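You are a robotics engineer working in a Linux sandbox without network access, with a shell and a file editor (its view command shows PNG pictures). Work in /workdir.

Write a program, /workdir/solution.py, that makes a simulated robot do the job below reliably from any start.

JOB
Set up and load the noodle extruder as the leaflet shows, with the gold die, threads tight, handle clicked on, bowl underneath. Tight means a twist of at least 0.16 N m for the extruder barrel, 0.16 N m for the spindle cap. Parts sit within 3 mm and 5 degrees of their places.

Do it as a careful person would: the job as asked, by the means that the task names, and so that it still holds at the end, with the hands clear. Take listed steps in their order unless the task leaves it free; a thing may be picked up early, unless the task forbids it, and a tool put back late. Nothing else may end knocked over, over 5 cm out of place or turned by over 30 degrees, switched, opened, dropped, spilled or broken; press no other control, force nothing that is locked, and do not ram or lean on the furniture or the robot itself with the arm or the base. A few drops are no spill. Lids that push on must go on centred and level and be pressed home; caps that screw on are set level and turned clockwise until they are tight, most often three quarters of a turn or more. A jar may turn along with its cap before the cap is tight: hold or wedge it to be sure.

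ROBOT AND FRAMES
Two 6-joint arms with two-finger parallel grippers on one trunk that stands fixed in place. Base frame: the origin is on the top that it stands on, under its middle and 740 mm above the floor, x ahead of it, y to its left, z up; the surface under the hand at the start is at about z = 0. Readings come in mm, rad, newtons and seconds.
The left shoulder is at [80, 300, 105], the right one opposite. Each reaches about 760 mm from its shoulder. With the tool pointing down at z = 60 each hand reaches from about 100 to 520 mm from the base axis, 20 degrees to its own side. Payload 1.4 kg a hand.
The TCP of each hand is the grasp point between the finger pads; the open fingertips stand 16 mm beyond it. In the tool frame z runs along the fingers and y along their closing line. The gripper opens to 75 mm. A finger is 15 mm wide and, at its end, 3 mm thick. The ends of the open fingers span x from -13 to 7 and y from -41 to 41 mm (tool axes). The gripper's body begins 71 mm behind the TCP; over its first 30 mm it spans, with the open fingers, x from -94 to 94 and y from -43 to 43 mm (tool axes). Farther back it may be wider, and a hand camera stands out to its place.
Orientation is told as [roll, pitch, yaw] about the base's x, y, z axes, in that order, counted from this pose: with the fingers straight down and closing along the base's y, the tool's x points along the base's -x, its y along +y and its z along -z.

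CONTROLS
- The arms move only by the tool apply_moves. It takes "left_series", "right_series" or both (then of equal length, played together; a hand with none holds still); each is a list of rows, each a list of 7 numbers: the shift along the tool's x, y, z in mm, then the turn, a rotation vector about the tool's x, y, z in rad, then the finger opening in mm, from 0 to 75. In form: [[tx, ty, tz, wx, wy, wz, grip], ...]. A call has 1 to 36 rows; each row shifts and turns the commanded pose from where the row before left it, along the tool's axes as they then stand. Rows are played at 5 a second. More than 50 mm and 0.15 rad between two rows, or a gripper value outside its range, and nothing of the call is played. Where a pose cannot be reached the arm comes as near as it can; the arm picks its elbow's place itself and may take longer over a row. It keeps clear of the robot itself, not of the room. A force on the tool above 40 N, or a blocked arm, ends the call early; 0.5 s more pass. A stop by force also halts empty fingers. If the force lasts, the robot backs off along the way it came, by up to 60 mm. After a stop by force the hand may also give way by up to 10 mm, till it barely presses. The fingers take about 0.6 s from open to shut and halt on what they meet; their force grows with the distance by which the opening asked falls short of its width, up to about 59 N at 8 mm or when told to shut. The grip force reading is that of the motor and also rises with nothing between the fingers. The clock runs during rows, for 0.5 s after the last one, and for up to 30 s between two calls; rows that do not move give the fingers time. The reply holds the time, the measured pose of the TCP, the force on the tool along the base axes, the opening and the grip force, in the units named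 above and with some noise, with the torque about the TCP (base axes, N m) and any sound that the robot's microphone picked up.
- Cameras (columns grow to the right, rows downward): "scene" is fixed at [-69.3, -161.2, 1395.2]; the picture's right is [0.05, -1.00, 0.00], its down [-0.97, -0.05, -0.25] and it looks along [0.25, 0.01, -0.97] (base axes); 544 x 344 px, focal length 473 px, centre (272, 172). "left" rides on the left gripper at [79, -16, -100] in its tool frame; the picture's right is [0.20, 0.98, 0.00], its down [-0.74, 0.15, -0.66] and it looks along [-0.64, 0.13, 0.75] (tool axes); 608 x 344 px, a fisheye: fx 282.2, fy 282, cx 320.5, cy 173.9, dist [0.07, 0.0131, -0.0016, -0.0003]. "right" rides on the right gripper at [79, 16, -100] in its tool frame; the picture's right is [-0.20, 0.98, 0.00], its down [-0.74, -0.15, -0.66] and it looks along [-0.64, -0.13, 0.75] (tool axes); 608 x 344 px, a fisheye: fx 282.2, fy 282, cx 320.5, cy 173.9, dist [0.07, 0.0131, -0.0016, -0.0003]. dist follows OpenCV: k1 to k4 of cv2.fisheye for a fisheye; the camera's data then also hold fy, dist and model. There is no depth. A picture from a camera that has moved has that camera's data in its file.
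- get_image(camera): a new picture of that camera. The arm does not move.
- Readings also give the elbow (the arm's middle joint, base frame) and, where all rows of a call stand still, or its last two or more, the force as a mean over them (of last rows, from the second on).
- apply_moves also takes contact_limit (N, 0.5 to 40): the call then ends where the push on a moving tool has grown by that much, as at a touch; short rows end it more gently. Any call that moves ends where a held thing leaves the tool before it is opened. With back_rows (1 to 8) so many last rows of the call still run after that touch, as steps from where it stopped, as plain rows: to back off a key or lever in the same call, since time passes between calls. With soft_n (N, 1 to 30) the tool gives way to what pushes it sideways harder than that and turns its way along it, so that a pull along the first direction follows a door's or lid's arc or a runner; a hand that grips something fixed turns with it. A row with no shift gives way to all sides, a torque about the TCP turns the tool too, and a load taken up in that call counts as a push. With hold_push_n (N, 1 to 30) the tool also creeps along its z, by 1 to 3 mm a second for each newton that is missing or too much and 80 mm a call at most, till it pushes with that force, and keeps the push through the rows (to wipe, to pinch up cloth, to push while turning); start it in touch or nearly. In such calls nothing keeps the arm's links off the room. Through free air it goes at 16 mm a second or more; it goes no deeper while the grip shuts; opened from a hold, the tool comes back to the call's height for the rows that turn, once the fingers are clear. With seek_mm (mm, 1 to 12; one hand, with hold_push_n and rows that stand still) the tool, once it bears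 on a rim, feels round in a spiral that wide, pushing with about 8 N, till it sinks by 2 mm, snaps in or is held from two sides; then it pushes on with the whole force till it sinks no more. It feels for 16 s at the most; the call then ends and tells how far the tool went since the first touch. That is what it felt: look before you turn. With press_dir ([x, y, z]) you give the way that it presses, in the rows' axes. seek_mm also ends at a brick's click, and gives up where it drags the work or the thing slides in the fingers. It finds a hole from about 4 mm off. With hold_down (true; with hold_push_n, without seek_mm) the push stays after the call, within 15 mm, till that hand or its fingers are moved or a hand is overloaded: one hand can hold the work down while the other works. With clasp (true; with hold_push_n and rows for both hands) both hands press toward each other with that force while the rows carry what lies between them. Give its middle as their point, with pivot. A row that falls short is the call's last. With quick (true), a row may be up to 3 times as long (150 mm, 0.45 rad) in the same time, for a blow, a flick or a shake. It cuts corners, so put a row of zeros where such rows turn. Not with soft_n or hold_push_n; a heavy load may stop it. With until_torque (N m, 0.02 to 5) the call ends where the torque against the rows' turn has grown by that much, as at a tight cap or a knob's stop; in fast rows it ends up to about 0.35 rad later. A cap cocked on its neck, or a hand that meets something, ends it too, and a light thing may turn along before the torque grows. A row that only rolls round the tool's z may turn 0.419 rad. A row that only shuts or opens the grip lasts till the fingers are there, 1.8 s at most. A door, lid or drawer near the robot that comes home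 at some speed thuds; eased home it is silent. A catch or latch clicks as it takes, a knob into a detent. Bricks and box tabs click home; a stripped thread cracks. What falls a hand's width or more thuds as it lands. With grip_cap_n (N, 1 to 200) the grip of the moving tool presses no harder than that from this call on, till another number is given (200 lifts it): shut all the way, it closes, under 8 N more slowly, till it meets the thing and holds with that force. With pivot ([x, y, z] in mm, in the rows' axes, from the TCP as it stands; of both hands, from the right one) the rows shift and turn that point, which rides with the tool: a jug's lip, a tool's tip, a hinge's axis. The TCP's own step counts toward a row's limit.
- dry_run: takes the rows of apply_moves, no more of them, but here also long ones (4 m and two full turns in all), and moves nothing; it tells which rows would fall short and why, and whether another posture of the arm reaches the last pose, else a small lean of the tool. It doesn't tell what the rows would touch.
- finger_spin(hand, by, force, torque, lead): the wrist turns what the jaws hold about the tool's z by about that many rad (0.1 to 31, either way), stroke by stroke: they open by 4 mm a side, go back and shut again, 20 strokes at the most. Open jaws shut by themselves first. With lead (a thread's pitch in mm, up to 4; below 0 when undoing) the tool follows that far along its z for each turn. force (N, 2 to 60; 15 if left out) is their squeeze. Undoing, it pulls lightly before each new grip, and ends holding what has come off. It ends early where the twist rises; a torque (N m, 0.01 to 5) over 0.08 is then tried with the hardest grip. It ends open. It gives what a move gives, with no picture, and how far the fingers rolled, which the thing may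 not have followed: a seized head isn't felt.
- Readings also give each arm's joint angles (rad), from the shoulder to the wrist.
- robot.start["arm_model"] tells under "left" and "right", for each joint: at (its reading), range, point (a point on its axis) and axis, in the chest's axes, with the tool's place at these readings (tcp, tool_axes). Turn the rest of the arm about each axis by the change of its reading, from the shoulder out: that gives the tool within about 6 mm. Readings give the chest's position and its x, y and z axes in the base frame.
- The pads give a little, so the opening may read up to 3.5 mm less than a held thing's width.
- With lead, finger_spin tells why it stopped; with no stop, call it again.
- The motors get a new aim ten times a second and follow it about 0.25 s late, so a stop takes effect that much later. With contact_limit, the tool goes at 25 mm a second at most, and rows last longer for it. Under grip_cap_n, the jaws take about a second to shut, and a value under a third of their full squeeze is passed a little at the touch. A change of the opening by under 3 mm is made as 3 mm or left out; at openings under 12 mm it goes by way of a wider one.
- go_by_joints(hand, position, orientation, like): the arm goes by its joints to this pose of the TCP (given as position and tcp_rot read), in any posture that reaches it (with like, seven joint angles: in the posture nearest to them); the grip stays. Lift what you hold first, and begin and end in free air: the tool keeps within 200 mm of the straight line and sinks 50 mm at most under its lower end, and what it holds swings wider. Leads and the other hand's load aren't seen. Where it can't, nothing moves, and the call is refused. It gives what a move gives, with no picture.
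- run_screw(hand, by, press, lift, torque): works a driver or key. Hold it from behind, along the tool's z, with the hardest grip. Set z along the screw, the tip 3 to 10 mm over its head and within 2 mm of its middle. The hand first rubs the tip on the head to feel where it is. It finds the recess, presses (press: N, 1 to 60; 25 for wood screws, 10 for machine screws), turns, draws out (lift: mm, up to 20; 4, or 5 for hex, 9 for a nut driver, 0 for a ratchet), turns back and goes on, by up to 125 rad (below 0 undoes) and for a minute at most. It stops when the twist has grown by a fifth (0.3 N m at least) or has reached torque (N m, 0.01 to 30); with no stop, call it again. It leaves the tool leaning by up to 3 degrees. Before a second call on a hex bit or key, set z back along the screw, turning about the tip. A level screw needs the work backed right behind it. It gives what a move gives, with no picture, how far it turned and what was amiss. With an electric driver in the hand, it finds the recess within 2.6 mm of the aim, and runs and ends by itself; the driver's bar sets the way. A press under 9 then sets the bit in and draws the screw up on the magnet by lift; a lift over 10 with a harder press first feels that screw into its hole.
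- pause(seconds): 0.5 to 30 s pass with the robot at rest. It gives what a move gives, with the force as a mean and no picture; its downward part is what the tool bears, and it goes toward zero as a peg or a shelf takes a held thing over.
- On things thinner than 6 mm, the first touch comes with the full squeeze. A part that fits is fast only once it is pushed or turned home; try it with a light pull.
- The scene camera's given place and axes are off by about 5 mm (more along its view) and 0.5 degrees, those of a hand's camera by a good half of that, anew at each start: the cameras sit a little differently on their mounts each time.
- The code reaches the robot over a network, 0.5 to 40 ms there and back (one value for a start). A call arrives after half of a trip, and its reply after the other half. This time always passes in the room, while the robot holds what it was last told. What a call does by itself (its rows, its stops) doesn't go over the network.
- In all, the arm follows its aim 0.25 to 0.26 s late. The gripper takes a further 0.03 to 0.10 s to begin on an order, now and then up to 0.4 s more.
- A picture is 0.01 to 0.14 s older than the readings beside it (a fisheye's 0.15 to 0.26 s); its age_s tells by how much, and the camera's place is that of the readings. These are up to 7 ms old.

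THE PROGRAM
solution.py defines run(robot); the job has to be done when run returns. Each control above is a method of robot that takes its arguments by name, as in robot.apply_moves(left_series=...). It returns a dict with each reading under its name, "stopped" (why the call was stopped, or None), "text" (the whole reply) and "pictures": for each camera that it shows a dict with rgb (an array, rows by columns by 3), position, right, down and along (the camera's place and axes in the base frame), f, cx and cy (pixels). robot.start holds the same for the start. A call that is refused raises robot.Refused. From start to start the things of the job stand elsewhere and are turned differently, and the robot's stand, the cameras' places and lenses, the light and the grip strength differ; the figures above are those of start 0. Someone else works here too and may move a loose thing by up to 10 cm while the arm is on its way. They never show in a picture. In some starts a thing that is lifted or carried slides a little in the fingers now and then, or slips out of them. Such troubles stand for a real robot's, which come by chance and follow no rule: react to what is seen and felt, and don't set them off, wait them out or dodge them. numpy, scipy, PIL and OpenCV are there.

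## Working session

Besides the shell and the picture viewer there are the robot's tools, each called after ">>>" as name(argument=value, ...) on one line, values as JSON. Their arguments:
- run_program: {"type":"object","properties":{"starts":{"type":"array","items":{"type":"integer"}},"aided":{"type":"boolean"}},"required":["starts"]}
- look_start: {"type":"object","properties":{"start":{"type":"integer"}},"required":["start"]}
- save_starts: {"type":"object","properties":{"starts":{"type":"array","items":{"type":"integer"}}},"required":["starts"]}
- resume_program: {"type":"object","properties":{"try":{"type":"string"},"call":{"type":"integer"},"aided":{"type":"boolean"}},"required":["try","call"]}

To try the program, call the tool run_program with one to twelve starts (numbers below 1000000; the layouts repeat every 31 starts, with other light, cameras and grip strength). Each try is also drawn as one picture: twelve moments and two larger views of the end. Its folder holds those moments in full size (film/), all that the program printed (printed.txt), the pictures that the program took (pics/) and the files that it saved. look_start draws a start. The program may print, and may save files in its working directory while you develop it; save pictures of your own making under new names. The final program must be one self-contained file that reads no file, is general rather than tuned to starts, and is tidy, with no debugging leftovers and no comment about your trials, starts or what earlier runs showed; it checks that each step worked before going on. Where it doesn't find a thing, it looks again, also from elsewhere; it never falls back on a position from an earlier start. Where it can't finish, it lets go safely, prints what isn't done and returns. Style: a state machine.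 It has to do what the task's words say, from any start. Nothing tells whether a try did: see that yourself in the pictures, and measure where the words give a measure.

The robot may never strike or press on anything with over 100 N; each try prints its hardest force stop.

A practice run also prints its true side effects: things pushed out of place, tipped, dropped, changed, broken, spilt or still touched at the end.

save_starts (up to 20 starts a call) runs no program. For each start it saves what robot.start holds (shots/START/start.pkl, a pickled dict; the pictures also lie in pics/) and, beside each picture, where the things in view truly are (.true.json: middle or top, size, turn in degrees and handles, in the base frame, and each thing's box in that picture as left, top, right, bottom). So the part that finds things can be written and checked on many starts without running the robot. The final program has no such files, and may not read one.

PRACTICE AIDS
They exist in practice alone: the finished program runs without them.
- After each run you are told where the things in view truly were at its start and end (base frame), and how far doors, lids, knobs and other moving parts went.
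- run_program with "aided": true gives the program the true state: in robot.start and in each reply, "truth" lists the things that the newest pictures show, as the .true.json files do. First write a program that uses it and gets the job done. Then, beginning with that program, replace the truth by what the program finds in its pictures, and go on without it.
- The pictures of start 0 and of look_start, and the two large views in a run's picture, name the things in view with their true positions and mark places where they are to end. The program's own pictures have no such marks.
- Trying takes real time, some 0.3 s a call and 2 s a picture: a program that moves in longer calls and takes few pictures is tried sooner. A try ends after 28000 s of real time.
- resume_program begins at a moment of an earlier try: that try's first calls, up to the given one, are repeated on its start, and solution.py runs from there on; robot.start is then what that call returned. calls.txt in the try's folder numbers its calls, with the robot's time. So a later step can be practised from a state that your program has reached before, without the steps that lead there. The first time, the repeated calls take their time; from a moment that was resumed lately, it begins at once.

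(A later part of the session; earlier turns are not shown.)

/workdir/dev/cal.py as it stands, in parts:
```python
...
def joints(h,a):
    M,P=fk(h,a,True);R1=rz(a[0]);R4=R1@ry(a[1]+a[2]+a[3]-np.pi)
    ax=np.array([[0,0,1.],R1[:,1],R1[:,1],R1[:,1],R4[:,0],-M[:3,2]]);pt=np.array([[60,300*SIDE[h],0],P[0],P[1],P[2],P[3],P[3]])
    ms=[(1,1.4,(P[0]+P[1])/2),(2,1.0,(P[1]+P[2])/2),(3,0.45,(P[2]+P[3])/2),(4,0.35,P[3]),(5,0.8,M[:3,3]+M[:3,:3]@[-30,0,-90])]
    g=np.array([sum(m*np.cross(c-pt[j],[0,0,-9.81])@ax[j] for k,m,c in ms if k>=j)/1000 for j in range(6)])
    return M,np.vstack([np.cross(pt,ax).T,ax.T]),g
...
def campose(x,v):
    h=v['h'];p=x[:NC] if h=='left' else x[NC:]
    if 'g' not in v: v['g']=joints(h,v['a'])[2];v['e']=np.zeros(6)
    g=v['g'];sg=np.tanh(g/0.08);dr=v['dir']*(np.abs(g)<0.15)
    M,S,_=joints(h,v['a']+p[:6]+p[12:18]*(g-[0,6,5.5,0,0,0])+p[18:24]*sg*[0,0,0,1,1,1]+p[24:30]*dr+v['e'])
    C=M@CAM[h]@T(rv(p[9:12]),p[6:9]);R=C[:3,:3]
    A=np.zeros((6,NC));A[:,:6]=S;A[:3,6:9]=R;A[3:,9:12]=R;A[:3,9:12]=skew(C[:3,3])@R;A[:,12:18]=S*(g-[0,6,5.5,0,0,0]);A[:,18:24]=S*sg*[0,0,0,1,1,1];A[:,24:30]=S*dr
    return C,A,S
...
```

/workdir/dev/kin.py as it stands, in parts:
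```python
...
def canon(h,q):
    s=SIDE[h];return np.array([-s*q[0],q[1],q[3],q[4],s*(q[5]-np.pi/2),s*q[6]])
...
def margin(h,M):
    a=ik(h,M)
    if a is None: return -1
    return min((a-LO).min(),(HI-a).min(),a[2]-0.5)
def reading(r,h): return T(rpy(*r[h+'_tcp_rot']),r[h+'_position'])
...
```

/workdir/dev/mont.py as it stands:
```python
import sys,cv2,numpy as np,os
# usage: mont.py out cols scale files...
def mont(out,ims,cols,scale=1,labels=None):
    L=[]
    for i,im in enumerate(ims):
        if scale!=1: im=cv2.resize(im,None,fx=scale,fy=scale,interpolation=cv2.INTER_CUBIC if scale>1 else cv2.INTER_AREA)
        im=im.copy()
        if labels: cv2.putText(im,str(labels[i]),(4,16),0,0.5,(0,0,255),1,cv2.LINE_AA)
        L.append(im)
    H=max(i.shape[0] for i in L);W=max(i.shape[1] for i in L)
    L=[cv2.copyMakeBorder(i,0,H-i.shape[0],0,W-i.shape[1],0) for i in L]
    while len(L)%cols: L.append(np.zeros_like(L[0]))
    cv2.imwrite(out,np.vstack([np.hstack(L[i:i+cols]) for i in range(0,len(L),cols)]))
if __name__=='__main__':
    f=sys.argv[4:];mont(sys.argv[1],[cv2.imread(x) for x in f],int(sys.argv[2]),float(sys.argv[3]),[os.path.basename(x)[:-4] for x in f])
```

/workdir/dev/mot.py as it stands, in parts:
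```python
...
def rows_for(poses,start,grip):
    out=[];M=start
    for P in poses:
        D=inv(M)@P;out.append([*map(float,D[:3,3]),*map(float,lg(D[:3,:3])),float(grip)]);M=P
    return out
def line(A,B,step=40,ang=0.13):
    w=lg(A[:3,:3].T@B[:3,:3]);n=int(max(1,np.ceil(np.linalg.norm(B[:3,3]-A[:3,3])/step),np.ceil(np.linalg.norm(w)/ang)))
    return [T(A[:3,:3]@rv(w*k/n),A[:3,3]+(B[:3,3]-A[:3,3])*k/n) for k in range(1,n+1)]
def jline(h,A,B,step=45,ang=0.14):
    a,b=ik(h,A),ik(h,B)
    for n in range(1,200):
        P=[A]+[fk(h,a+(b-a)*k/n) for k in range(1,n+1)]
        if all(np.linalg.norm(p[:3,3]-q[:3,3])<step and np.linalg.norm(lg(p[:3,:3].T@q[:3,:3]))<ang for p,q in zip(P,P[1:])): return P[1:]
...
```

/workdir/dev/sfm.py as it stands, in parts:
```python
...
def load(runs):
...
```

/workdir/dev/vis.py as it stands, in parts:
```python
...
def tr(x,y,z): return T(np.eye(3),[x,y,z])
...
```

```bash
cd /workdir; cat > dev/ex.py <<'E'
# experiment harness for start 0 with the offline calibration
import sys,pickle;sys.path.insert(0,'/workdir/dev')
import cal2
from cal import *
import os
if not os.path.exists('/workdir/dev/x0.pkl'):
    pickle.dump(pickle.load(open('/workdir/dev/sfm0b.pkl','rb'))[2],open('/workdir/dev/x0.pkl','wb'))
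X0=pickle.load(open('/workdir/dev/x0.pkl','rb'));W0=pickle.load(open('/workdir/dev/W0.pkl','rb'))
def mount(h):
    p=X0[:46] if h=='left' else X0[46:];return CAM[h]@T(rv(p[9:12]),p[6:9])
def cam(h,a): return W0@cal2.campose(X0,dict(h=h,a=a,dir=np.zeros(6)))[0]
def tool(h,a): return cam(h,a)@inv(mount(h))
def solve(h,M):
    N=M.copy()
    for _ in range(5):
        a=ik(h,N)
        if a is None: raise Exception('unreachable')
        N=N@inv(tool(h,a))@M
    return N
def marg(h,M):
    try: return margin(h,solve(h,M))
    except Exception: return -1
def frame(z,y,p):
    z=np.array(z,float);z/=np.linalg.norm(z);y=np.array(y,float);y-=z*(y@z);y/=np.linalg.norm(y);return T(np.c_[np.cross(y,z),y,z],p)
def lean(az,tilt,p,flip=False):
    az,tilt=np.radians([az,tilt]);M=T(rpy(0,-tilt,az),p)
    return M@T(rz(np.pi),[0,0,0]) if flip else M
def spin(M,c,a): return T(rz(a),np.array(c)-rz(a)@np.array(c))@M
class E:
    def __init__(s,robot,state=None):
        sys.stdout=open('out.txt','w',buffering=1)
        s.r=robot;s.last=robot.start;s.cmd={h:reading(robot.start,h) for h in SIDE};s.grip={h:75. for h in SIDE};s.log=[];s.n=0
        if state: s.cmd,s.grip=state
    def a(s,h): return canon(h,s.last[h+'_joint angles'])
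    def at(s,h): return tool(h,s.a(h))
    def note(s,tag,r,h):
        s.last=r;s.n+=1;s.log.append((tag,dict(r),pickle.loads(pickle.dumps((s.cmd,s.grip)))))
        M=s.at(h);R=reading(r,h)
        print(s.n,tag,h[0],'t%.0f'%r['time'],'at',M[:3,3].round(1),'e',(R[:3,3]-s.cmd[h][:3,3]).round(1),np.degrees(lg(R[:3,:3]@s.cmd[h][:3,:3].T)).round(1),'F',r[h+'_force'],'T',r[h+'_torque'],'w',r[h+'_grip_width'],r[h+'_grip_force'],r['stopped'] or '',' | '.join(l for l in r['text'].split('\n') if not l.startswith(('time:','left','right','chest'))))
    def raw(s,h,poses,grip=None,tag='mv',**kw):
        if grip is not None: s.grip[h]=grip
        for i in range(0,len(poses),36):
            r=s.r.apply_moves(**{h+'_series':rows_for(poses[i:i+36],s.cmd[h],s.grip[h])},**kw)
            s.cmd[h]=poses[i:i+36][-1];s.note(tag,r,h)
            if r['stopped']: break
        return r
    def goj(s,h,M,**kw): N=solve(h,M);return s.raw(h,jline(h,s.cmd[h],N)+[N],**kw)
    def gol(s,h,M,step=30,**kw): N=solve(h,M);return s.raw(h,line(s.cmd[h],N,step)+[N],**kw)
    def hold(s,h,n=1,**kw): return s.raw(h,[s.cmd[h]]*n,**kw)
    def fine(s,h,M,tol=.8):
        for _ in range(5):
            e=M[:3,3]-s.at(h)[:3,3]
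            if np.linalg.norm(e)<tol: break
            s.raw(h,[tr(*(e*.8))@s.cmd[h]],tag='fine')
    def sync(s,h,M):
        N=solve(h,M);r=s.r.go_by_joints(hand=h,position=list(map(float,N[:3,3])),orientation=list(map(float,Ro.from_matrix(N[:3,:3]@DOWN).as_euler('xyz'))))
        s.cmd[h]=N;s.note('sync',r,h);return r
    def pic(s,h,tag=''):
        r=s.r.get_image(camera=h);s.n+=1;s.log.append(('pic',dict(r,h=h,tag=tag,C=None if h=='scene' else cam(h,s.a(h)),a=None if h=='scene' else s.a(h),tools={k:s.at(k) for k in SIDE}),pickle.loads(pickle.dumps((s.cmd,s.grip)))))
        print(s.n,'pic',h,tag,[(t['name'][-6:],t['centre'],t['yaw'],t['tilt']) for t in r.get('truth',[]) if any(k in t['name'] for k in s.watch)]);return r
    watch=()
    def save(s): pickle.dump((s.r.start,s.log),open('log.pkl','wb'))
def state(run,call):
    return pickle.load(open(f'/workdir/runs/{run}/log.pkl','rb'))[1][call-1][2]
E
cat > dev/show.py <<'E'
import sys,pickle,glob,numpy as np;sys.path.insert(0,'/workdir/dev')
from mont import mont
run=sorted(glob.glob('/workdir/runs/*'))[-1] if sys.argv[1]=='-' else glob.glob('/workdir/runs/'+sys.argv[1]+'*')[0]
st,log=pickle.load(open(run+'/log.pkl','rb'));ims=[];L=[]
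want=list(map(int,sys.argv[4:]))
for i,(tag,r,c) in enumerate(log,1):
    if tag=='pic' and (not want or i in want):
        im=r['pictures'][r['h']]['rgb'][:,:,::-1];ims.append(im if r['h']=='scene' else im[::-1,::-1][60:,60:548]);L.append(f"{i} {r['h']} {r['tag']}")
mont('/workdir/view/a.png',ims,int(sys.argv[2]),float(sys.argv[3]),L)
E
cat > /tmp/a.py <<'E'
import sys;sys.path.insert(0,'/workdir/dev')
from ex import *
ring=np.array([305,-34,0])
for h in SIDE:
  for z in (110,140,170,200,250):
    print(h,z)
    for tilt in (0,15,30,45,60,75,90):
        print('  ',tilt,''.join('#' if marg(h,lean(az,tilt,ring+[0,0,z]))>.03 else '.' for az in range(-180,180,10)),''.join('#' if marg(h,lean(az,tilt,ring+[0,0,z],True))>.03 else '.' for az in range(-180,180,10)))
E
python3 /tmp/a.py | head -60
```

```text
left 110
   0 .########........########........... #######............########........#
   15 ..######################............ ...#####..........#####.............
   30 ....##################.............. ....####..........####..............
   45 ....##################.............. ....####..........####..............
   60 .....################............... .....###..........###...............
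   75 ......###############............... .....##............##...............
   90 .......############................. ....................................
left 140
   0 .##....................##........... .....##............##...............
   15 .....################............... ....####..........####..............
   30 .....################............... ....####..........####..............
   45 .....################............... .....###..........###...............
   60 .....################............... .....###..........###...............
   75 ......##############................ ......#............##...............
   90 .......############................. ....................................
left 170
   0 .................................... ....................................
   15 ........##########.................. ......##..........##................
   30 ......##############................ .....###..........###...............
   45 .....################............... .....###..........###...............
   60 ......###############............... .....###..........###...............
   75 ......##############................ ......#............#................
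   90 .......############................. ....................................
left 200
   0 .................................... ....................................
   15 .................................... .......#..........#.................
   30 .......############................. ......##..........##................
   45 ......##############................ ......##..........##................
   60 ......##############................ ......##..........##................
   75 ......##############................ ......#............#................
   90 .......############................. ....................................
left 250
   0 .................................... ....................................
   15 .................................... ....................................
   30 .........########................... .......#..........#.................
   45 .......############................. ......##..........##................
   60 ......##############................ ......##..........##................
   75 ......##############................ ......#............#................
   90 .......############................. ....................................
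right 110
   0 ...........########################. #################............#######
   15 ...........#######################.. ............######..........######..
   30 ..............###################... .............#####..........#####...
   45 ..............##################.... ..............####..........####....
   60 ...............################..... ...............###..........####....
   75 ................##############...... ................##...........##.....
   90 .................############....... ....................................
right 140
   0 ...........#####..............#####. ............#####............#####..
   15 ..............##################.... ..............####..........####....
   30 ...............#################.... ..............####..........####....
   45 ...............################..... ...............###..........####....
   60 ...............################..... ...............###..........###.....
   75 ................##############...... ................##...........##.....
   90 .................############....... ....................................
right 170
   0 .................................... ....................................
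   15 ................##############...... ................##..........###.....
   30 ................###############..... ...............###..........###.....
```

```bash
cd /workdir; cat > solution.py <<'E'
import sys;sys.path.insert(0,'/workdir/dev')
from ex import *
def run(robot):
    e=E(robot);e.watch=('round','stand')
    try:
        L,R='left','right';ring=np.array([305,-34.1,0])
        e.sync(L,lean(0,20,[380,280,170]));e.sync(R,lean(0,20,[380,-280,170]))
        G=lean(-20,18,[439,204,16])@tr(0,0,-10)
        e.goj(L,tr(0,0,70)@G);e.pic(L,'over die')
        e.gol(L,tr(0,0,25)@G);e.fine(L,tr(0,0,25)@G);e.gol(L,G,step=12);e.fine(L,G);e.pic(L,'at die')
        e.hold(L,1,grip=0,grip_cap_n=25);H=inv(e.at(L))@T(np.eye(3),[439,204,0]);e.pic(L,'gripped')
        e.gol(L,tr(0,0,110)@G);e.pic(L,'lifted')
        e.goj(R,lean(70,40,[300,-110,135]))
        P=T(rz(np.radians(-30)),ring+[0,0,81.4])@inv(H)
        e.goj(L,tr(0,0,30)@P);e.fine(L,tr(0,0,30)@P);e.pic(L,'over');e.pic(R,'over')
        e.gol(L,tr(0,0,16)@P);e.fine(L,tr(0,0,16)@P);e.pic(L,'near');e.pic(R,'near')
        for z in (12,9,6,3,0):
            e.gol(L,tr(0,0,z)@P);e.pic(R,'z%d'%z)
        e.hold(L,2,grip=60);e.gol(L,tr(0,0,40)@P);e.pic(R,'done');e.pic(L,'done')
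    finally: e.save()
E
```

```text
(no output)
```

>>> run_program(starts=[0], aided=true)

```text
start 0: the program ran to its end; ended at 36 s after 49 calls; force stops 0; side effects: none; picture: runs/007_start0/film.png
truly, at the start (base frame, mm): noodle extruder stand middle [300.0, -34.0, 47.0], turned -91.0 degrees; round hole die middle [439.0, 204.0, 11.0], turned -8.0 degrees; buckwheat dough roll middle [247.0, -182.0, 39.0], turned -46.0 degrees; extruder piston middle [346.0, -182.0, 20.0], turned -38.0 degrees; blue noodle bowl middle [382.0, -480.0, 23.0], turned 95.0 degrees; extruder barrel middle [355.0, 121.0, 36.0], turned 123.0 degrees; spindle cap middle [241.0, 127.0, 24.0], turned 49.0 degrees; spindle handle middle [300.0, -351.0, 19.0], turned -90.0 degrees; extruder parts board middle [309.0, 247.0, 4.0], turned -95.0 degrees; slotted die middle [311.0, 376.0, 19.0], turned -95.0 degrees; dough board middle [300.0, -345.0, 4.0], turned -90.0 degrees; noodle extruder leaflet middle [593.0, -61.0, 133.0], turned -82.0 degrees; purple towel middle [641.0, -490.0, 23.0], its own corners [[645.0, -409.0, 3.0], [530.0, -507.0, 9.0], [741.0, -549.0, 3.0], [609.0, -416.0, 48.0]], 27% lying open
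truly, at the end (base frame, mm): noodle extruder stand middle [300.0, -34.0, 47.0], turned -91.0 degrees; round hole die middle [304.0, -35.0, 99.0], turned -46.0 degrees; buckwheat dough roll middle [247.0, -182.0, 39.0], turned -46.0 degrees; extruder piston middle [346.0, -182.0, 20.0], turned -38.0 degrees; blue noodle bowl middle [382.0, -480.0, 23.0], turned 95.0 degrees; extruder barrel middle [355.0, 121.0, 36.0], turned 123.0 degrees; spindle cap middle [241.0, 127.0, 24.0], turned 49.0 degrees; spindle handle middle [300.0, -351.0, 19.0], turned -90.0 degrees; dough board middle [300.0, -345.0, 4.0], turned -90.0 degrees; extruder parts board middle [309.0, 247.0, 4.0], turned -95.0 degrees; noodle extruder leaflet middle [593.0, -61.0, 133.0], turned -82.0 degrees; slotted die middle [311.0, 376.0, 19.0], turned -95.0 degrees
```

```bash
cd /workdir; cat $(ls -d runs/* | tail -1)/out.txt | cut -c1-220; python3 dev/show.py - 3 1
```

```text
1 sync l t1 at [380.6 279.8 170.2] e [0.8 0.2 0.2] [-0.2  0.4  0. ] F [3.1, 0.6, 0.6] T [-0.07, 0.05, 0.02] w 75.0 0.0  
2 sync r t2 at [ 381.6 -280.6  170.7] e [ 1.3 -1.1  0.8] [ 0.2  0.  -0.2] F [3.0, -0.5, 3.3] T [-0.07, 0.09, 0.05] w 75.0 0.0  
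3 mv l t4 at [436.8 206.5  95.4] e [ 0.5  1.3 -0. ] [ 0.2 -0.1  0.4] F [-8.0, 2.5, -2.3] T [-0.01, -0.04, -0.01] w 75.0 0.0  
4 pic left over die [(' stand', [300.0, -34.0, 47.0], -91.0, 0), ('le die', [439.0, 204.0, 11.0], -8.0, 0)]
5 mv l t5 at [436.2 204.9  55.9] e [ 0.4 -0.1  5.3] [ 0.  -0.5  0.2] F [-1.1, 0.8, 1.5] T [0.03, -0.04, 0.03] w 75.0 0.1  
6 fine l t5 at [435.8 205.4  51.4] e [-0.5  0.5  5. ] [ 0.  -0.5  0.3] F [0.5, -0.2, 1.0] T [0.02, 0.02, -0.01] w 75.0 0.1  
7 fine l t6 at [435.8 205.   50. ] e [-0.5  0.3  4.3] [-0.  -0.5  0.2] F [0.9, 0.1, 0.5] T [0.04, 0.05, -0.01] w 75.0 0.1  
8 mv l t7 at [435.9 205.6  29.3] e [-0.1  0.9  4.1] [ 0.1 -0.6  0.3] F [0.2, -0.6, -0.4] T [0.0, 0.02, 0.01] w 75.0 0.1  
9 fine l t8 at [436.8 205.4  26.8] e [0.2 1.3 3.8] [ 0.  -0.6  0.3] F [-0.9, -0.3, 2.4] T [0.05, 0.09, 0.06] w 75.0 0.0  
10 fine l t9 at [435.7 205.3  24.8] e [-0.1  0.6  3.1] [ 0.1 -0.4  0.1] F [0.9, -0.6, 1.6] T [0.03, 0.03, 0.06] w 75.0 0.0  
11 fine l t10 at [436.  205.3  24.2] e [0.  1.1 2.5] [ 0.  -0.6  0.2] F [0.0, 0.7, -0.1] T [0.04, 0.01, 0.0] w 75.0 0.1  
12 fine l t10 at [435.6 205.4  24.1] e [-0.5  1.3  0.9] [ 0.1 -0.4  0.2] F [-1.5, 1.1, -0.6] T [0.0, -0.03, 0.02] w 75.0 0.1  
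13 fine l t11 at [436.2 205.1  24.3] e [-0.2  0.9  0.3] [ 0.1 -0.4  0.1] F [-2.9, 1.4, -1.2] T [0.02, -0.01, 0.0] w 75.0 0.0  
14 pic left at die [(' stand', [300.0, -34.0, 47.0], -91.0, 0), ('le die', [439.0, 204.0, 11.0], -8.0, 0)]
15 mv l t14 at [436.9 204.2  25. ] e [0.  0.3 0.8] [ 0.1 -0.2 -0. ] F [-0.7, 0.3, -0.3] T [0.0, -0.02, -0.01] w 43.6 23.7  
16 pic left gripped [(' stand', [300.0, -34.0, 47.0], -91.0, 0), ('le die', [439.0, 204.0, 11.0], -8.0, 0)]
17 mv l t15 at [433.7 204.8 128.5] e [-2.2 -0.2 -7. ] [0.3 0.7 0.1] F [-0.8, -0.2, -2.1] T [0.03, -0.02, 0.0] w 43.6 23.4  
18 pic left lifted [(' stand', [300.0, -34.0, 47.0], -91.0, 0), ('le die', [436.0, 204.0, 114.0], -8.0, 1)]
19 mv r t18 at [ 301.8 -109.5  133.9] e [ 1.8  0.8 -1. ] [-0.1  0.3 -0.6] F [1.5, 0.1, 1.0] T [-0.01, 0.05, -0.03] w 75.0 0.0  
20 mv l t20 at [304.9 -25.6 131.3] e [ 1.7  7.  -5.4] [1.3 0.4 1.2] F [-1.1, 4.6, -3.0] T [-0.11, 0.04, 0.11] w 43.6 23.2  
21 fine l t21 at [304.6 -25.7 132. ] e [ 2.8 13.1 -9.1] [1.6 0.5 1.3] F [-0.7, 4.3, -4.4] T [-0.23, 0.13, 0.1] w 43.6 23.2  
22 fine l t21 at [304.8 -25.6 132. ] e [  3.6  18.5 -12.9] [1.6 0.5 1.4] F [-0.2, 4.8, -2.8] T [-0.21, 0.09, 0.1] w 43.6 23.3  
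23 fine l t22 at [304.8 -25.6 132. ] e [  4.8  24.3 -16.4] [1.6 0.5 1.4] F [-0.6, 4.4, -4.2] T [-0.21, 0.1, 0.04] w 43.6 23.1  
24 fine l t23 at [304.8 -25.6 132. ] e [  5.9  30.1 -20.1] [1.6 0.5 1.4] F [0.8, 3.0, -2.5] T [-0.22, 0.09, 0.06] w 43.6 23.3  
25 fine l t24 at [304.8 -25.6 131.2] e [  7.1  35.8 -23.6] [1.6 0.5 1.3] F [-0.7, 4.7, -3.2] T [-0.23, 0.12, 0.08] w 43.6 23.3  
26 pic left over [(' stand', [300.0, -34.0, 47.0], -91.0, 0), ('le die', [308.0, -27.0, 113.0], -37.0, 1)]
27 pic right over [(' stand', [300.0, -34.0, 47.0], -91.0, 0), ('le die', [308.0, -27.0, 113.0], -37.0, 1)]
28 mv l t25 at [305.  -21.5 121.6] e [ 1.7 11.6 -0.3] [-3.8 -1.  -0.3] F [-0.2, -4.5, 8.2] T [0.17, 0.13, 0.07] w 43.6 23.8  
29 fine l t26 at [304.5 -23.2 121.7] e [ 2.6 19.  -1.5] [-3.1 -0.8 -0.3] F [-1.0, 3.0, 1.5] T [-0.01, 0.01, -0.03] w 43.6 23.9  
30 fine l t26 at [303.7 -24.6 120.8] e [ 2.7 24.9 -2.8] [-1.6 -0.7 -0.2] F [-4.9, 7.7, 1.3] T [-0.05, -0.09, -0.06] w 43.6 23.0  
31 fine l t27 at [304.3 -25.4 120.8] e [ 3.8 30.7 -3.5] [-0.9 -0.8  0.1] F [2.2, -2.5, 8.8] T [0.07, -0.02, 0.09] w 43.6 23.1  
32 fine l t28 at [304.1 -28.5 121. ] e [ 4.  33.6 -5.1] [-0.4 -1.   0.1] F [-3.9, 6.4, 1.7] T [-0.07, -0.08, 0.02] w 43.6 24.0  
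33 fine l t29 at [303.6 -30.  121. ] e [ 4.2 35.9 -6.2] [ 0.3 -1.1  0.3] F [-2.0, 4.7, 3.3] T [0.08, -0.07, 0.06] w 43.6 23.2  
34 pic left near [(' stand', [300.0, -34.0, 47.0], -91.0, 0), ('le die', [307.0, -31.0, 104.0], -38.0, 2)]
35 pic right near [(' stand', [300.0, -34.0, 47.0], -91.0, 0), ('le die', [307.0, -31.0, 104.0], -38.0, 2)]
36 mv l t30 at [306.  -24.1 121.2] e [3.1 8.7 3.5] [-4.9 -1.8 -0.7] F [-1.1, -4.8, 8.2] T [0.26, 0.08, 0.08] w 43.6 23.8  
37 pic right z12 [(' stand', [300.0, -34.0, 47.0], -91.0, 0), ('le die', [307.0, -30.0, 105.0], -39.0, 2)]
38 mv l t31 at [306.2 -23.8 120.4] e [3.3 8.8 6.1] [-5.5 -2.  -0.8] F [-0.6, -3.3, 8.1] T [0.2, 0.1, 0.05] w 43.6 23.7  
39 pic right z9 [(' stand', [300.0, -34.0, 47.0], -91.0, 0), ('le die', [307.0, -30.0, 105.0], -39.0, 2)]
40 mv l t32 at [306.3 -24.  120.5] e [3.2 9.  8.7] [-5.5 -2.  -0.8] F [-0.7, -4.2, 10.0] T [0.18, 0.04, 0.08] w 43.6 23.4  
41 pic right z6 [(' stand', [300.0, -34.0, 47.0], -91.0, 0), ('le die', [307.0, -30.0, 105.0], -39.0, 2)]
42 mv l t33 at [306.5 -24.1 120. ] e [ 3.4  8.9 11.3] [-5.8 -2.1 -0.7] F [-0.1, -2.8, 10.5] T [0.18, -0.03, 0.07] w 43.6 23.6  
43 pic right z3 [(' stand', [300.0, -34.0, 47.0], -91.0, 0), ('le die', [308.0, -30.0, 105.0], -39.0, 1)]
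44 mv l t34 at [305.8 -24.7 119.4] e [ 3.1  8.9 14.2] [-6.2 -2.5 -0.8] F [-1.2, -2.5, 11.7] T [0.23, 0.04, 0.02] w 43.6 23.7  
45 pic right z0 [(' stand', [300.0, -34.0, 47.0], -91.0, 0), ('le die', [308.0, -30.0, 105.0], -39.0, 1)]
46 mv l t35 at [306.3 -22.3 109. ] e [ 3.2 11.   2.7] [-4.7 -1.2 -0.4] F [1.0, -3.2, 8.3] T [0.02, 0.16, -0.01] w 59.8 0.7  
47 mv l t36 at [303.5  -6.3 129.2] e [  0.6  26.4 -17.4] [-0.7  0.6 -0.1] F [0.9, -0.1, -0.3] T [-0.1, 0.02, -0.01] w 59.6 0.0  
48 pic right done [(' stand', [300.0, -34.0, 47.0], -91.0, 0), ('le die', [304.0, -35.0, 99.0], -46.0, 29)]
49 pic left done [(' stand', [300.0, -34.0, 47.0], -91.0, 0), ('le die', [304.0, -35.0, 99.0], -46.0, 29)]
```

View /workdir/view/a.png

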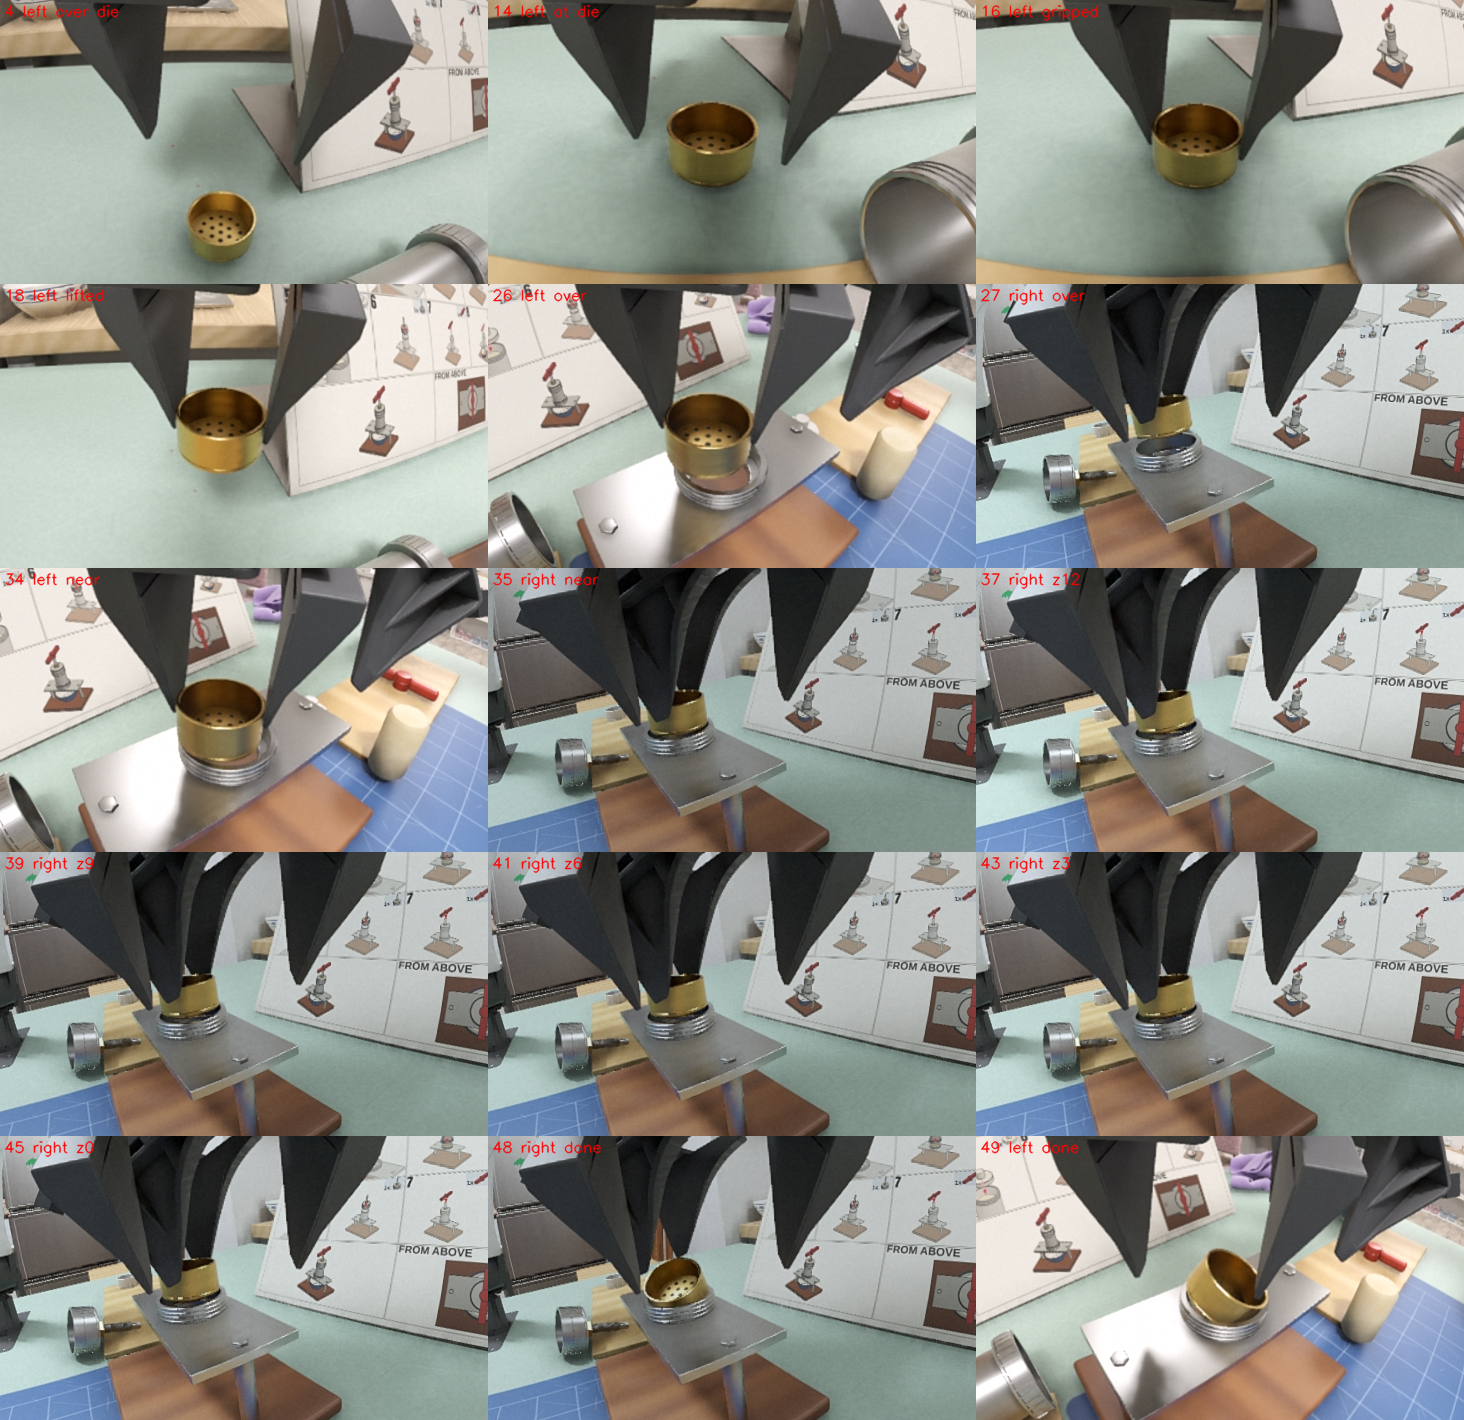

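```bash
cd /workdir; cat > /tmp/a.py <<'E'
import sys;sys.path.insert(0,'/workdir/dev')
from cal import *
rows=[]
for run in ['004_start0','005_start0','006_start0','007_start0']:
    st,log=pickle.load(open(f'/workdir/runs/{run}/log.pkl','rb'));prev={h:canon(h,st[h+'_joint angles']) for h in SIDE}
    for tag,r,c in log[:19 if '007' in run else 999]:
        if tag=='pic':continue
        if isinstance(c,tuple):c=c[0]
        for h in SIDE:
            a=canon(h,r[h+'_joint angles']);ac=ik(h,c[h]);d=a-prev[h];prev[h]=a
            if np.abs(d).max()>.01 and tag!='sync': rows.append((h=='left',*d,*(ac-a),*joints(h,a)[2]))
R=np.array(rows)
for j in range(6):
  for l in (1,0):
    s=''
    for lo,hi in ((.15,1),(1,5),(5,300)):
      for sg in (1,-1):
        d=np.degrees(R[:,1+j])*sg;k=(d>lo)&(d<hi)&(R[:,0]==l);x=np.degrees(R[k,7+j])
        s+=' | %2d %5.2f±%.2f'%(k.sum(),np.median(x) if k.any() else 0,x.std() if k.any() else 0)
    print(j,l,s)
k=(np.abs(R[:,2])>.03)&(R[:,0]==1);print(np.c_[np.degrees(R[k,2]),np.degrees(R[k,8]),R[k,14]][:30].round(2).tolist())
E
python3 /tmp/a.py
```

```text
0 1  | 15 -0.08±0.35 | 15  0.05±0.42 |  4  0.14±0.03 |  3  0.17±0.52 | 12  0.17±0.30 | 13 -0.02±0.19
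0 0  | 15 -0.06±0.33 | 11  0.10±0.30 |  1 -0.03±0.00 |  0  0.00±0.00 | 10  0.40±0.34 |  9 -0.30±0.26
1 1  |  8  0.51±0.36 |  6 -0.19±0.09 |  7  0.46±0.27 |  3 -0.20±0.03 | 30  0.33±0.39 | 31 -0.35±0.22
1 0  |  0  0.00±0.00 |  1  0.59±0.00 |  3  0.14±0.18 |  3 -0.31±0.07 | 23  0.39±0.27 | 27 -0.45±0.33
2 1  | 20 -0.05±0.39 | 22  0.10±0.41 |  4 -0.21±0.83 |  6 -0.37±0.18 | 14  0.35±0.33 | 11 -0.26±0.58
2 0  | 11 -0.01±0.33 | 14  0.29±0.28 |  4  0.30±0.25 |  4  0.00±0.30 |  7  0.18±0.40 |  6 -0.30±0.23
3 1  | 26 -0.05±0.36 | 25 -0.02±0.30 |  2  0.64±0.39 |  3  0.02±0.17 | 10  0.33±0.26 | 15 -0.33±0.27
3 0  | 15 -0.27±0.26 | 13  0.24±0.23 |  3  0.15±0.20 |  3 -0.21±0.09 |  8  0.36±0.23 |  9 -0.01±0.17
4 1  | 22  0.00±0.24 | 19 -0.03±0.20 |  2 -0.40±0.47 |  2 -0.24±0.04 | 12  0.20±0.19 | 10 -0.31±0.21
4 0  | 17 -0.22±0.18 | 12  0.07±0.21 |  4 -0.23±0.28 |  1 -0.16±0.00 |  8  0.35±0.20 |  9 -0.38±0.16
5 1  | 15 -0.08±0.36 | 15  0.07±0.26 |  2  0.13±0.05 |  2  0.26±0.83 | 17  0.19±0.19 | 14 -0.21±0.28
5 0  | 13 -0.09±0.24 | 13  0.08±0.42 |  2 -0.33±0.80 |  1  0.14±0.00 | 11  0.38±0.20 |  8 -0.44±0.32
[[14.44, 0.98, 8.27], [5.1, 0.43, 9.28], [-20.0, 0.04, 6.34], [-13.98, -0.35, 4.12], [20.0, 0.24, 6.98], [13.06, 1.5, 8.69], [-12.66, -0.16, 7.03], [-6.19, -0.12, 6.17], [13.98, 0.22, 8.1], [-13.64, -0.47, 6.22], [5.9, -0.0, 7.26], [14.15, 0.17, 9.22], [-13.75, -0.4, 7.32], [-16.96, -0.53, 5.41], [13.29, 0.5, 7.23], [-13.41, -0.42, 5.4], [-8.08, -0.72, 4.26], [14.09, -0.49, 6.1], [-14.27, -0.6, 4.25], [-23.84, -0.15, 0.01], [13.92, 0.25, 2.32], [-13.52, -0.55, 0.06], [4.53, -0.14, 0.75], [13.92, 0.26, 3.01], [-14.27, 0.14, 0.72], [-13.12, -0.11, -0.09], [13.81, 0.4, 1.68], [-13.52, -0.4, -0.06], [31.74, 0.61, 3.77], [14.38, 0.55, 5.68]]
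```

```bash
cd /workdir; cat >> dev/ex.py <<'E'
def fine2(s,h,M,tol=.7,pt=(0,0,20),w=(1,1,.3),n=8,d=np.radians(.22)):
    N=solve(h,M);at=ik(h,N)
    for _ in range(n):
        a=s.a(h);err=at-a;e=(tf(M,pt)-tf(s.at(h),pt))*w
        if np.linalg.norm(e)<tol and np.abs(err).max()<np.radians(.6): return True
        c=ik(h,s.cmd[h]);sg=np.sign(err);mv=np.abs(err)>np.radians([.06,.08,.08,.12,.12,.3])
        c=np.where(mv,at+sg*np.clip((c-a)*sg,d*.5,np.radians(.8)),a+.5*(c-a))
        s.raw(h,[fk(h,c)],tag='fine');print('      ',np.degrees(at-s.a(h)).round(2),np.degrees(c-s.a(h)).round(2),(tf(M,pt)-tf(s.at(h),pt)).round(1))
E.fine=fine2
E
cat > solution.py <<'E'
import sys;sys.path.insert(0,'/workdir/dev')
from ex import *
def run(robot):
    e=E(robot,state('007_start0',17));e.watch=('round','stand')
    try:
        L,R='left','right';ring=np.array([305,-34.1,0])
        H=inv(tool(L,canon(L,pickle.load(open('/workdir/runs/007_start0/log.pkl','rb'))[1][14][1]['left_joint angles'])))@tr(439,204,0)
        P=T(rz(np.radians(-30)),ring+[0,0,81.4])@inv(H)
        e.goj(L,tr(0,0,30)@P)
        for i in range(8):
            r=robot.pause(seconds=.5);e.last=r;e.n+=1;e.log.append(('pause',r,None));print(np.degrees(ik(L,e.cmd[L])-e.a(L)).round(2),r['left_force'],r.get('left_mean force'))
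        e.fine(L,tr(0,0,30)@P,pt=H[:3,3]);e.pic(L,'over')
        e.gol(L,tr(0,0,16)@P);e.fine(L,tr(0,0,16)@P,pt=H[:3,3]);e.pic(L,'near')
        e.hold(L,3,hold_push_n=8,seek_mm=4,press_dir=list(e.cmd[L][:3,:3].T@[0,0,-1.]));e.pic(L,'seek')
        e.hold(L,2,grip=55);e.pic(L,'open');e.gol(L,tr(0,0,40)@P);e.pic(L,'done')
    finally: e.save()
E
```

```text
(no output)
```

>>> resume_program(try="007_start0", call=17, aided=true)

```text
start 0: the program ran to its end; ended at 59 s after 34 calls; force stops 0; side effects: nx stand is still touched; picture: runs/008_start0/film.png
truly, at the start (base frame, mm): noodle extruder stand middle [300.0, -34.0, 47.0], turned -91.0 degrees; round hole die middle [439.0, 204.0, 11.0], turned -8.0 degrees; buckwheat dough roll middle [247.0, -182.0, 39.0], turned -46.0 degrees; extruder piston middle [346.0, -182.0, 20.0], turned -38.0 degrees; blue noodle bowl middle [382.0, -480.0, 23.0], turned 95.0 degrees; extruder barrel middle [355.0, 121.0, 36.0], turned 123.0 degrees; spindle cap middle [241.0, 127.0, 24.0], turned 49.0 degrees; spindle handle middle [300.0, -351.0, 19.0], turned -90.0 degrees; extruder parts board middle [309.0, 247.0, 4.0], turned -95.0 degrees; slotted die middle [311.0, 376.0, 19.0], turned -95.0 degrees; dough board middle [300.0, -345.0, 4.0], turned -90.0 degrees; noodle extruder leaflet middle [593.0, -61.0, 133.0], turned -82.0 degrees; purple towel middle [641.0, -490.0, 23.0], its own corners [[645.0, -409.0, 3.0], [530.0, -507.0, 9.0], [741.0, -549.0, 3.0], [609.0, -416.0, 48.0]], 27% lying open
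truly, at the end (base frame, mm): noodle extruder stand middle [300.0, -34.0, 47.0], turned -91.0 degrees; round hole die middle [305.0, -34.0, 92.0], turned -37.0 degrees; buckwheat dough roll middle [247.0, -182.0, 39.0], turned -46.0 degrees; extruder piston middle [346.0, -182.0, 20.0], turned -38.0 degrees; blue noodle bowl middle [382.0, -480.0, 23.0], turned 95.0 degrees; extruder barrel middle [355.0, 121.0, 36.0], turned 123.0 degrees; spindle cap middle [241.0, 127.0, 24.0], turned 49.0 degrees; spindle handle middle [300.0, -351.0, 19.0], turned -90.0 degrees; dough board middle [300.0, -345.0, 4.0], turned -90.0 degrees; noodle extruder leaflet middle [593.0, -61.0, 133.0], turned -82.0 degrees; extruder parts board middle [309.0, 247.0, 4.0], turned -95.0 degrees; purple towel middle [641.0, -490.0, 23.0], its own corners [[645.0, -409.0, 3.0], [530.0, -507.0, 9.0], [741.0, -549.0, 3.0], [609.0, -416.0, 48.0]], 27% lying open; slotted die middle [311.0, 376.0, 19.0], turned -95.0 degrees
```

```bash
cd /workdir; cat $(ls -d runs/* | tail -1)/out.txt | cut -c1-320; python3 dev/show.py - 3 1; head -20 runs/007_start0/calls.txt | cut -c1-100
```

```text
1 mv l t17 at [303.2 -30.6 136.6] e [-0.5  2.2 -0.1] [ 0.2  0.3 -0.3] F [-1.2, 0.9, -1.2] T [-0.01, 0.02, -0.06] w 43.6 23.3  
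[-0.15  0.23 -0.28 -0.18  0.38  0.47] [-1.2, 2.8, -2.0] [-1.53, 2.25, -2.3]
[-0.15  0.23 -0.28 -0.18  0.38  0.47] [-1.9, 2.3, -2.2] [-1.64, 2.31, -1.75]
[-0.15  0.12 -0.28 -0.18  0.38  0.47] [-1.3, 2.0, -2.2] [-1.49, 2.15, -2.06]
[-0.15  0.12 -0.28 -0.18  0.38  0.47] [-0.7, 2.3, -1.9] [-1.37, 2.23, -2.23]
[-0.15  0.12 -0.28 -0.18  0.38  0.47] [-1.3, 3.1, -2.2] [-1.55, 2.03, -2.45]
[-0.15  0.12 -0.28 -0.18  0.38  0.47] [-2.0, 2.6, -2.4] [-1.32, 2.04, -2.25]
[-0.15  0.12 -0.28 -0.18  0.38  0.47] [-0.2, 2.5, -1.8] [-1.24, 2.07, -1.79]
[-0.15  0.12 -0.28 -0.18  0.38  0.47] [-0.7, 2.0, -2.3] [-1.35, 2.18, -1.87]
10 fine l t26 at [303.1 -31.8 136.5] e [-1.2  2.5 -0.8] [ 0.3  0.6 -0.4] F [-5.4, 7.9, -6.2] T [-0.09, 0.02, -0.07] w 43.6 23.7  
       [-0.1  -0.05  0.12 -0.35  0.1  -0.04] [-0.25  0.07 -0.16 -0.52  0.48  0.43] [ 0.4 -1.1 -0. ]
11 fine l t27 at [302.1 -33.4 134.7] e [-0.6  2.  -0.5] [0.3 0.4 0.1] F [2.7, -3.2, 1.8] T [0.0, 0.03, -0.04] w 43.6 23.3  
       [ 0.13 -0.05 -0.28  0.17  0.1  -0.21] [-0.12  0.03 -0.17 -0.36  0.24  0.04] [1.4 0.5 1.7]
12 fine l t28 at [303.1 -31.9 135.4] e [-1.2  0.5 -0.8] [ 0.3  0.3 -0.2] F [-3.5, 4.4, -3.3] T [-0.04, -0.02, -0.03] w 43.6 23.2  
       [-0.1  -0.28  0.23 -0.46  0.1  -0.16] [ 0.01 -0.21  0.06 -0.35  0.12  0.08] [ 0.4 -1.1  1. ]
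13 fine l t29 at [302.3 -32.4 136.2] e [-0.5  1.6 -1.5] [0.7 0.5 0.1] F [0.7, -0.6, 0.1] T [0.0, 0.02, 0.0] w 43.6 23.8  
       [ 0.02 -0.17  0.23 -0.46  0.1  -0.21] [-0.09 -0.38  0.34 -0.81  0.06 -0.02] [ 1.2 -0.6  0.3]
14 fine l t30 at [304.1 -33.1 135.1] e [ 0.3  1.8 -2.7] [0.7 0.6 0.2] F [1.2, -2.3, 1.5] T [0.03, 0.0, 0.02] w 43.6 23.0  
       [-0.15 -0.17 -0.05  0.17  0.15 -0.21] [-0.22 -0.54  0.29 -0.63  0.09 -0.01] [-0.7  0.2  1.3]
15 fine l t30 at [302.  -32.2 135.1] e [ 0.9  0.1 -4. ] [0.5 0.3 0.1] F [0.7, -1.7, -0.2] T [-0.04, 0.03, -0.02] w 43.6 23.4  
       [ 0.13 -0.05 -0.17 -0.18 -0.13 -0.21] [-0.09 -0.6   0.03 -0.07 -0.02 -0.  ] [ 1.4 -0.8  1.3]
16 fine l t31 at [303.7 -32.3 134.8] e [-0.5  1.  -3.9] [ 0.6  0.2 -0. ] F [-0.1, 0.2, -1.7] T [0.01, 0.0, 0.01] w 43.6 23.7  
       [-0.1  -0.05 -0.28  0.17 -0.02 -0.21] [ 0.01 -0.3  -0.39  0.06 -0.13 -0.  ] [-0.3 -0.6  1.6]
17 fine l t32 at [302.1 -33.1 136.5] e [-0.7  1.5 -2.9] [0.6 0.3 0.2] F [-3.6, 4.8, -4.0] T [-0.06, -0.06, -0.03] w 43.6 23.1  
       [ 0.13 -0.05  0.12 -0.23 -0.02 -0.33] [ 0.02 -0.15 -0.27 -0.12 -0.06 -0.12] [ 1.3  0.2 -0.1]
18 pic left over [(' stand', [300.0, -34.0, 47.0], -91.0, 0), ('le die', [305.0, -35.0, 118.0], -38.0, 2)]
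19 mv l t33 at [304.2 -32.4 123.1] e [0.2 0.4 0.3] [0.5 0.3 0.1] F [0.1, -2.2, 0.3] T [0.03, 0.04, 0.01] w 43.6 23.5  
20 fine l t33 at [302.4 -32.1 119.3] e [-0.4  1.4 -3.5] [0.8 0.5 0.1] F [3.9, -5.6, 2.0] T [0.03, 0.03, -0.01] w 43.6 23.0  
       [ 0.09 -0.01 -0.64  0.32 -0.12 -0.12] [-0.04 -0.54  0.16 -0.48 -0.12 -0.12] [ 1.  -0.9  3.1]
21 fine l t34 at [303.5 -31.3 119.3] e [-0.4  1.2 -6. ] [0.7 0.3 0. ] F [-0.6, 0.7, -2.1] T [0.03, -0.01, -0.03] w 43.6 23.7  
       [-0.14 -0.01 -0.64  0.32 -0.01 -0.01] [-0.03 -0.27 -0.75  0.43 -0.12  0.06] [-0.1 -1.7  3.1]
22 fine l t35 at [302.6 -32.6 122.2] e [-0.6  1.6 -4.6] [0.6 0.3 0.2] F [-2.0, 2.5, -2.9] T [-0.01, -0.03, -0.02] w 43.6 22.9  
       [ 0.09 -0.12  0.16 -0.31 -0.12 -0.12] [-0.02 -0.25 -0.6   0.11 -0.18 -0.09] [ 0.8 -0.4  0.3]
23 fine l t36 at [303.4 -32.  123. ] e [-0.1  0.6 -1.4] [0.5 0.1 0.1] F [2.8, -3.3, 2.4] T [0.09, -0.03, 0.02] w 43.6 23.4  
       [-0.14 -0.01  0.16 -0.31  0.11 -0.12] [-0.03 -0.26  0.27 -0.42 -0.07 -0.04] [ 0.  -0.9 -0.5]
24 fine l t36 at [302.6 -33.2 122. ] e [-0.4  1.1 -0.7] [0.4 0.1 0. ] F [3.4, -3.6, 3.5] T [-0.01, 0.07, -0.03] w 43.6 23.5  
       [ 0.09 -0.01 -0.07  0.03 -0.01 -0.12] [-0.02 -0.13  0.2  -0.39 -0.15 -0.02] [0.7 0.3 0.4]
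25 fine l t37 at [303.5 -32.  121.2] e [-0.3  0.9 -0.7] [ 0.3  0.2 -0.1] F [-1.1, 0.9, -0.2] T [0.03, -0.01, 0.02] w 43.6 23.2  
       [-0.14 -0.12 -0.07 -0.08  0.11 -0.01] [-0.03 -0.18  0.1  -0.31  0.04  0.1 ] [-0.1 -1.   1.2]
26 fine l t38 at [302.4 -32.8 121.9] e [ 0.4  0.6 -1.4] [0.3 0.2 0.1] F [1.1, -1.6, 0.8] T [0.0, 0.0, -0.01] w 43.6 23.6  
       [ 0.09 -0.01 -0.07 -0.08 -0.01 -0.12] [-0.02 -0.19  0.05 -0.16 -0.09 -0.06] [ 1.  -0.1  0.5]
27 fine l t39 at [302.2 -31.6 119.2] e [-1.5  1.  -3.8] [ 0.4  0.3 -0.2] F [-1.1, 0.8, -1.2] T [0.06, 0.01, 0.02] w 43.6 23.4  
       [-0.02  0.05 -0.76  0.32  0.11 -0.12] [ 0.09 -0.04 -0.66  0.32  0.07 -0.03] [ 1.2 -1.4  3.3]
28 pic left near [(' stand', [300.0, -34.0, 47.0], -91.0, 0), ('le die', [304.0, -34.0, 100.0], -39.0, 1)]
29 mv l t56 at [300.5 -32.4 110. ] e [ -3.3  -0.4 -11.9] [-2.4 -2.2  0.9] F [1.2, 1.9, 10.7] T [-0.02, 0.31, -0.06] w 43.6 23.4  the left tool went since the first touch: [-0.1, 0.0, 0.1]
30 pic left seek [(' stand', [300.0, -34.0, 47.0], -91.0, 0), ('le die', [305.0, -34.0, 93.0], -37.0, 3)]
31 mv l t58 at [301.4 -31.8 111.6] e [ -2.4   0.2 -10.5] [-2.4 -2.5  1. ] F [0.5, -1.1, 0.0] T [0.05, 0.02, 0.0] w 54.6 0.1  
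32 pic left open [(' stand', [300.0, -34.0, 47.0], -91.0, 0), ('le die', [305.0, -34.0, 92.0], -37.0, 0)]
33 mv l t59 at [298.4 -29.1 106.9] e [ -5.5   2.4 -39.1] [-1.9 -2.3  1.3] F [1.9, -0.7, 1.4] T [0.06, -0.02, -0.02] w 54.6 0.0  
34 pic left done [(' stand', [300.0, -34.0, 47.0], -91.0, 0), ('le die', [305.0, -34.0, 92.0], -37.0, 0)]
1 1.0 s go_by_joints
2 2.0 s go_by_joints
3 3.5 s apply_moves
4 3.5 s get_image
5 4.6 s apply_moves
6 5.4 s apply_moves
7 6.1 s apply_moves
8 7.2 s apply_moves
9 8.0 s apply_moves
10 8.7 s apply_moves
11 9.5 s apply_moves
12 10.2 s apply_moves
13 10.9 s apply_moves
14 10.9 s get_image
15 13.5 s apply_moves
16 13.5 s get_image
17 15.1 s apply_moves
18 15.1 s get_image
19 17.8 s apply_moves
20 20.0 s apply_moves
```

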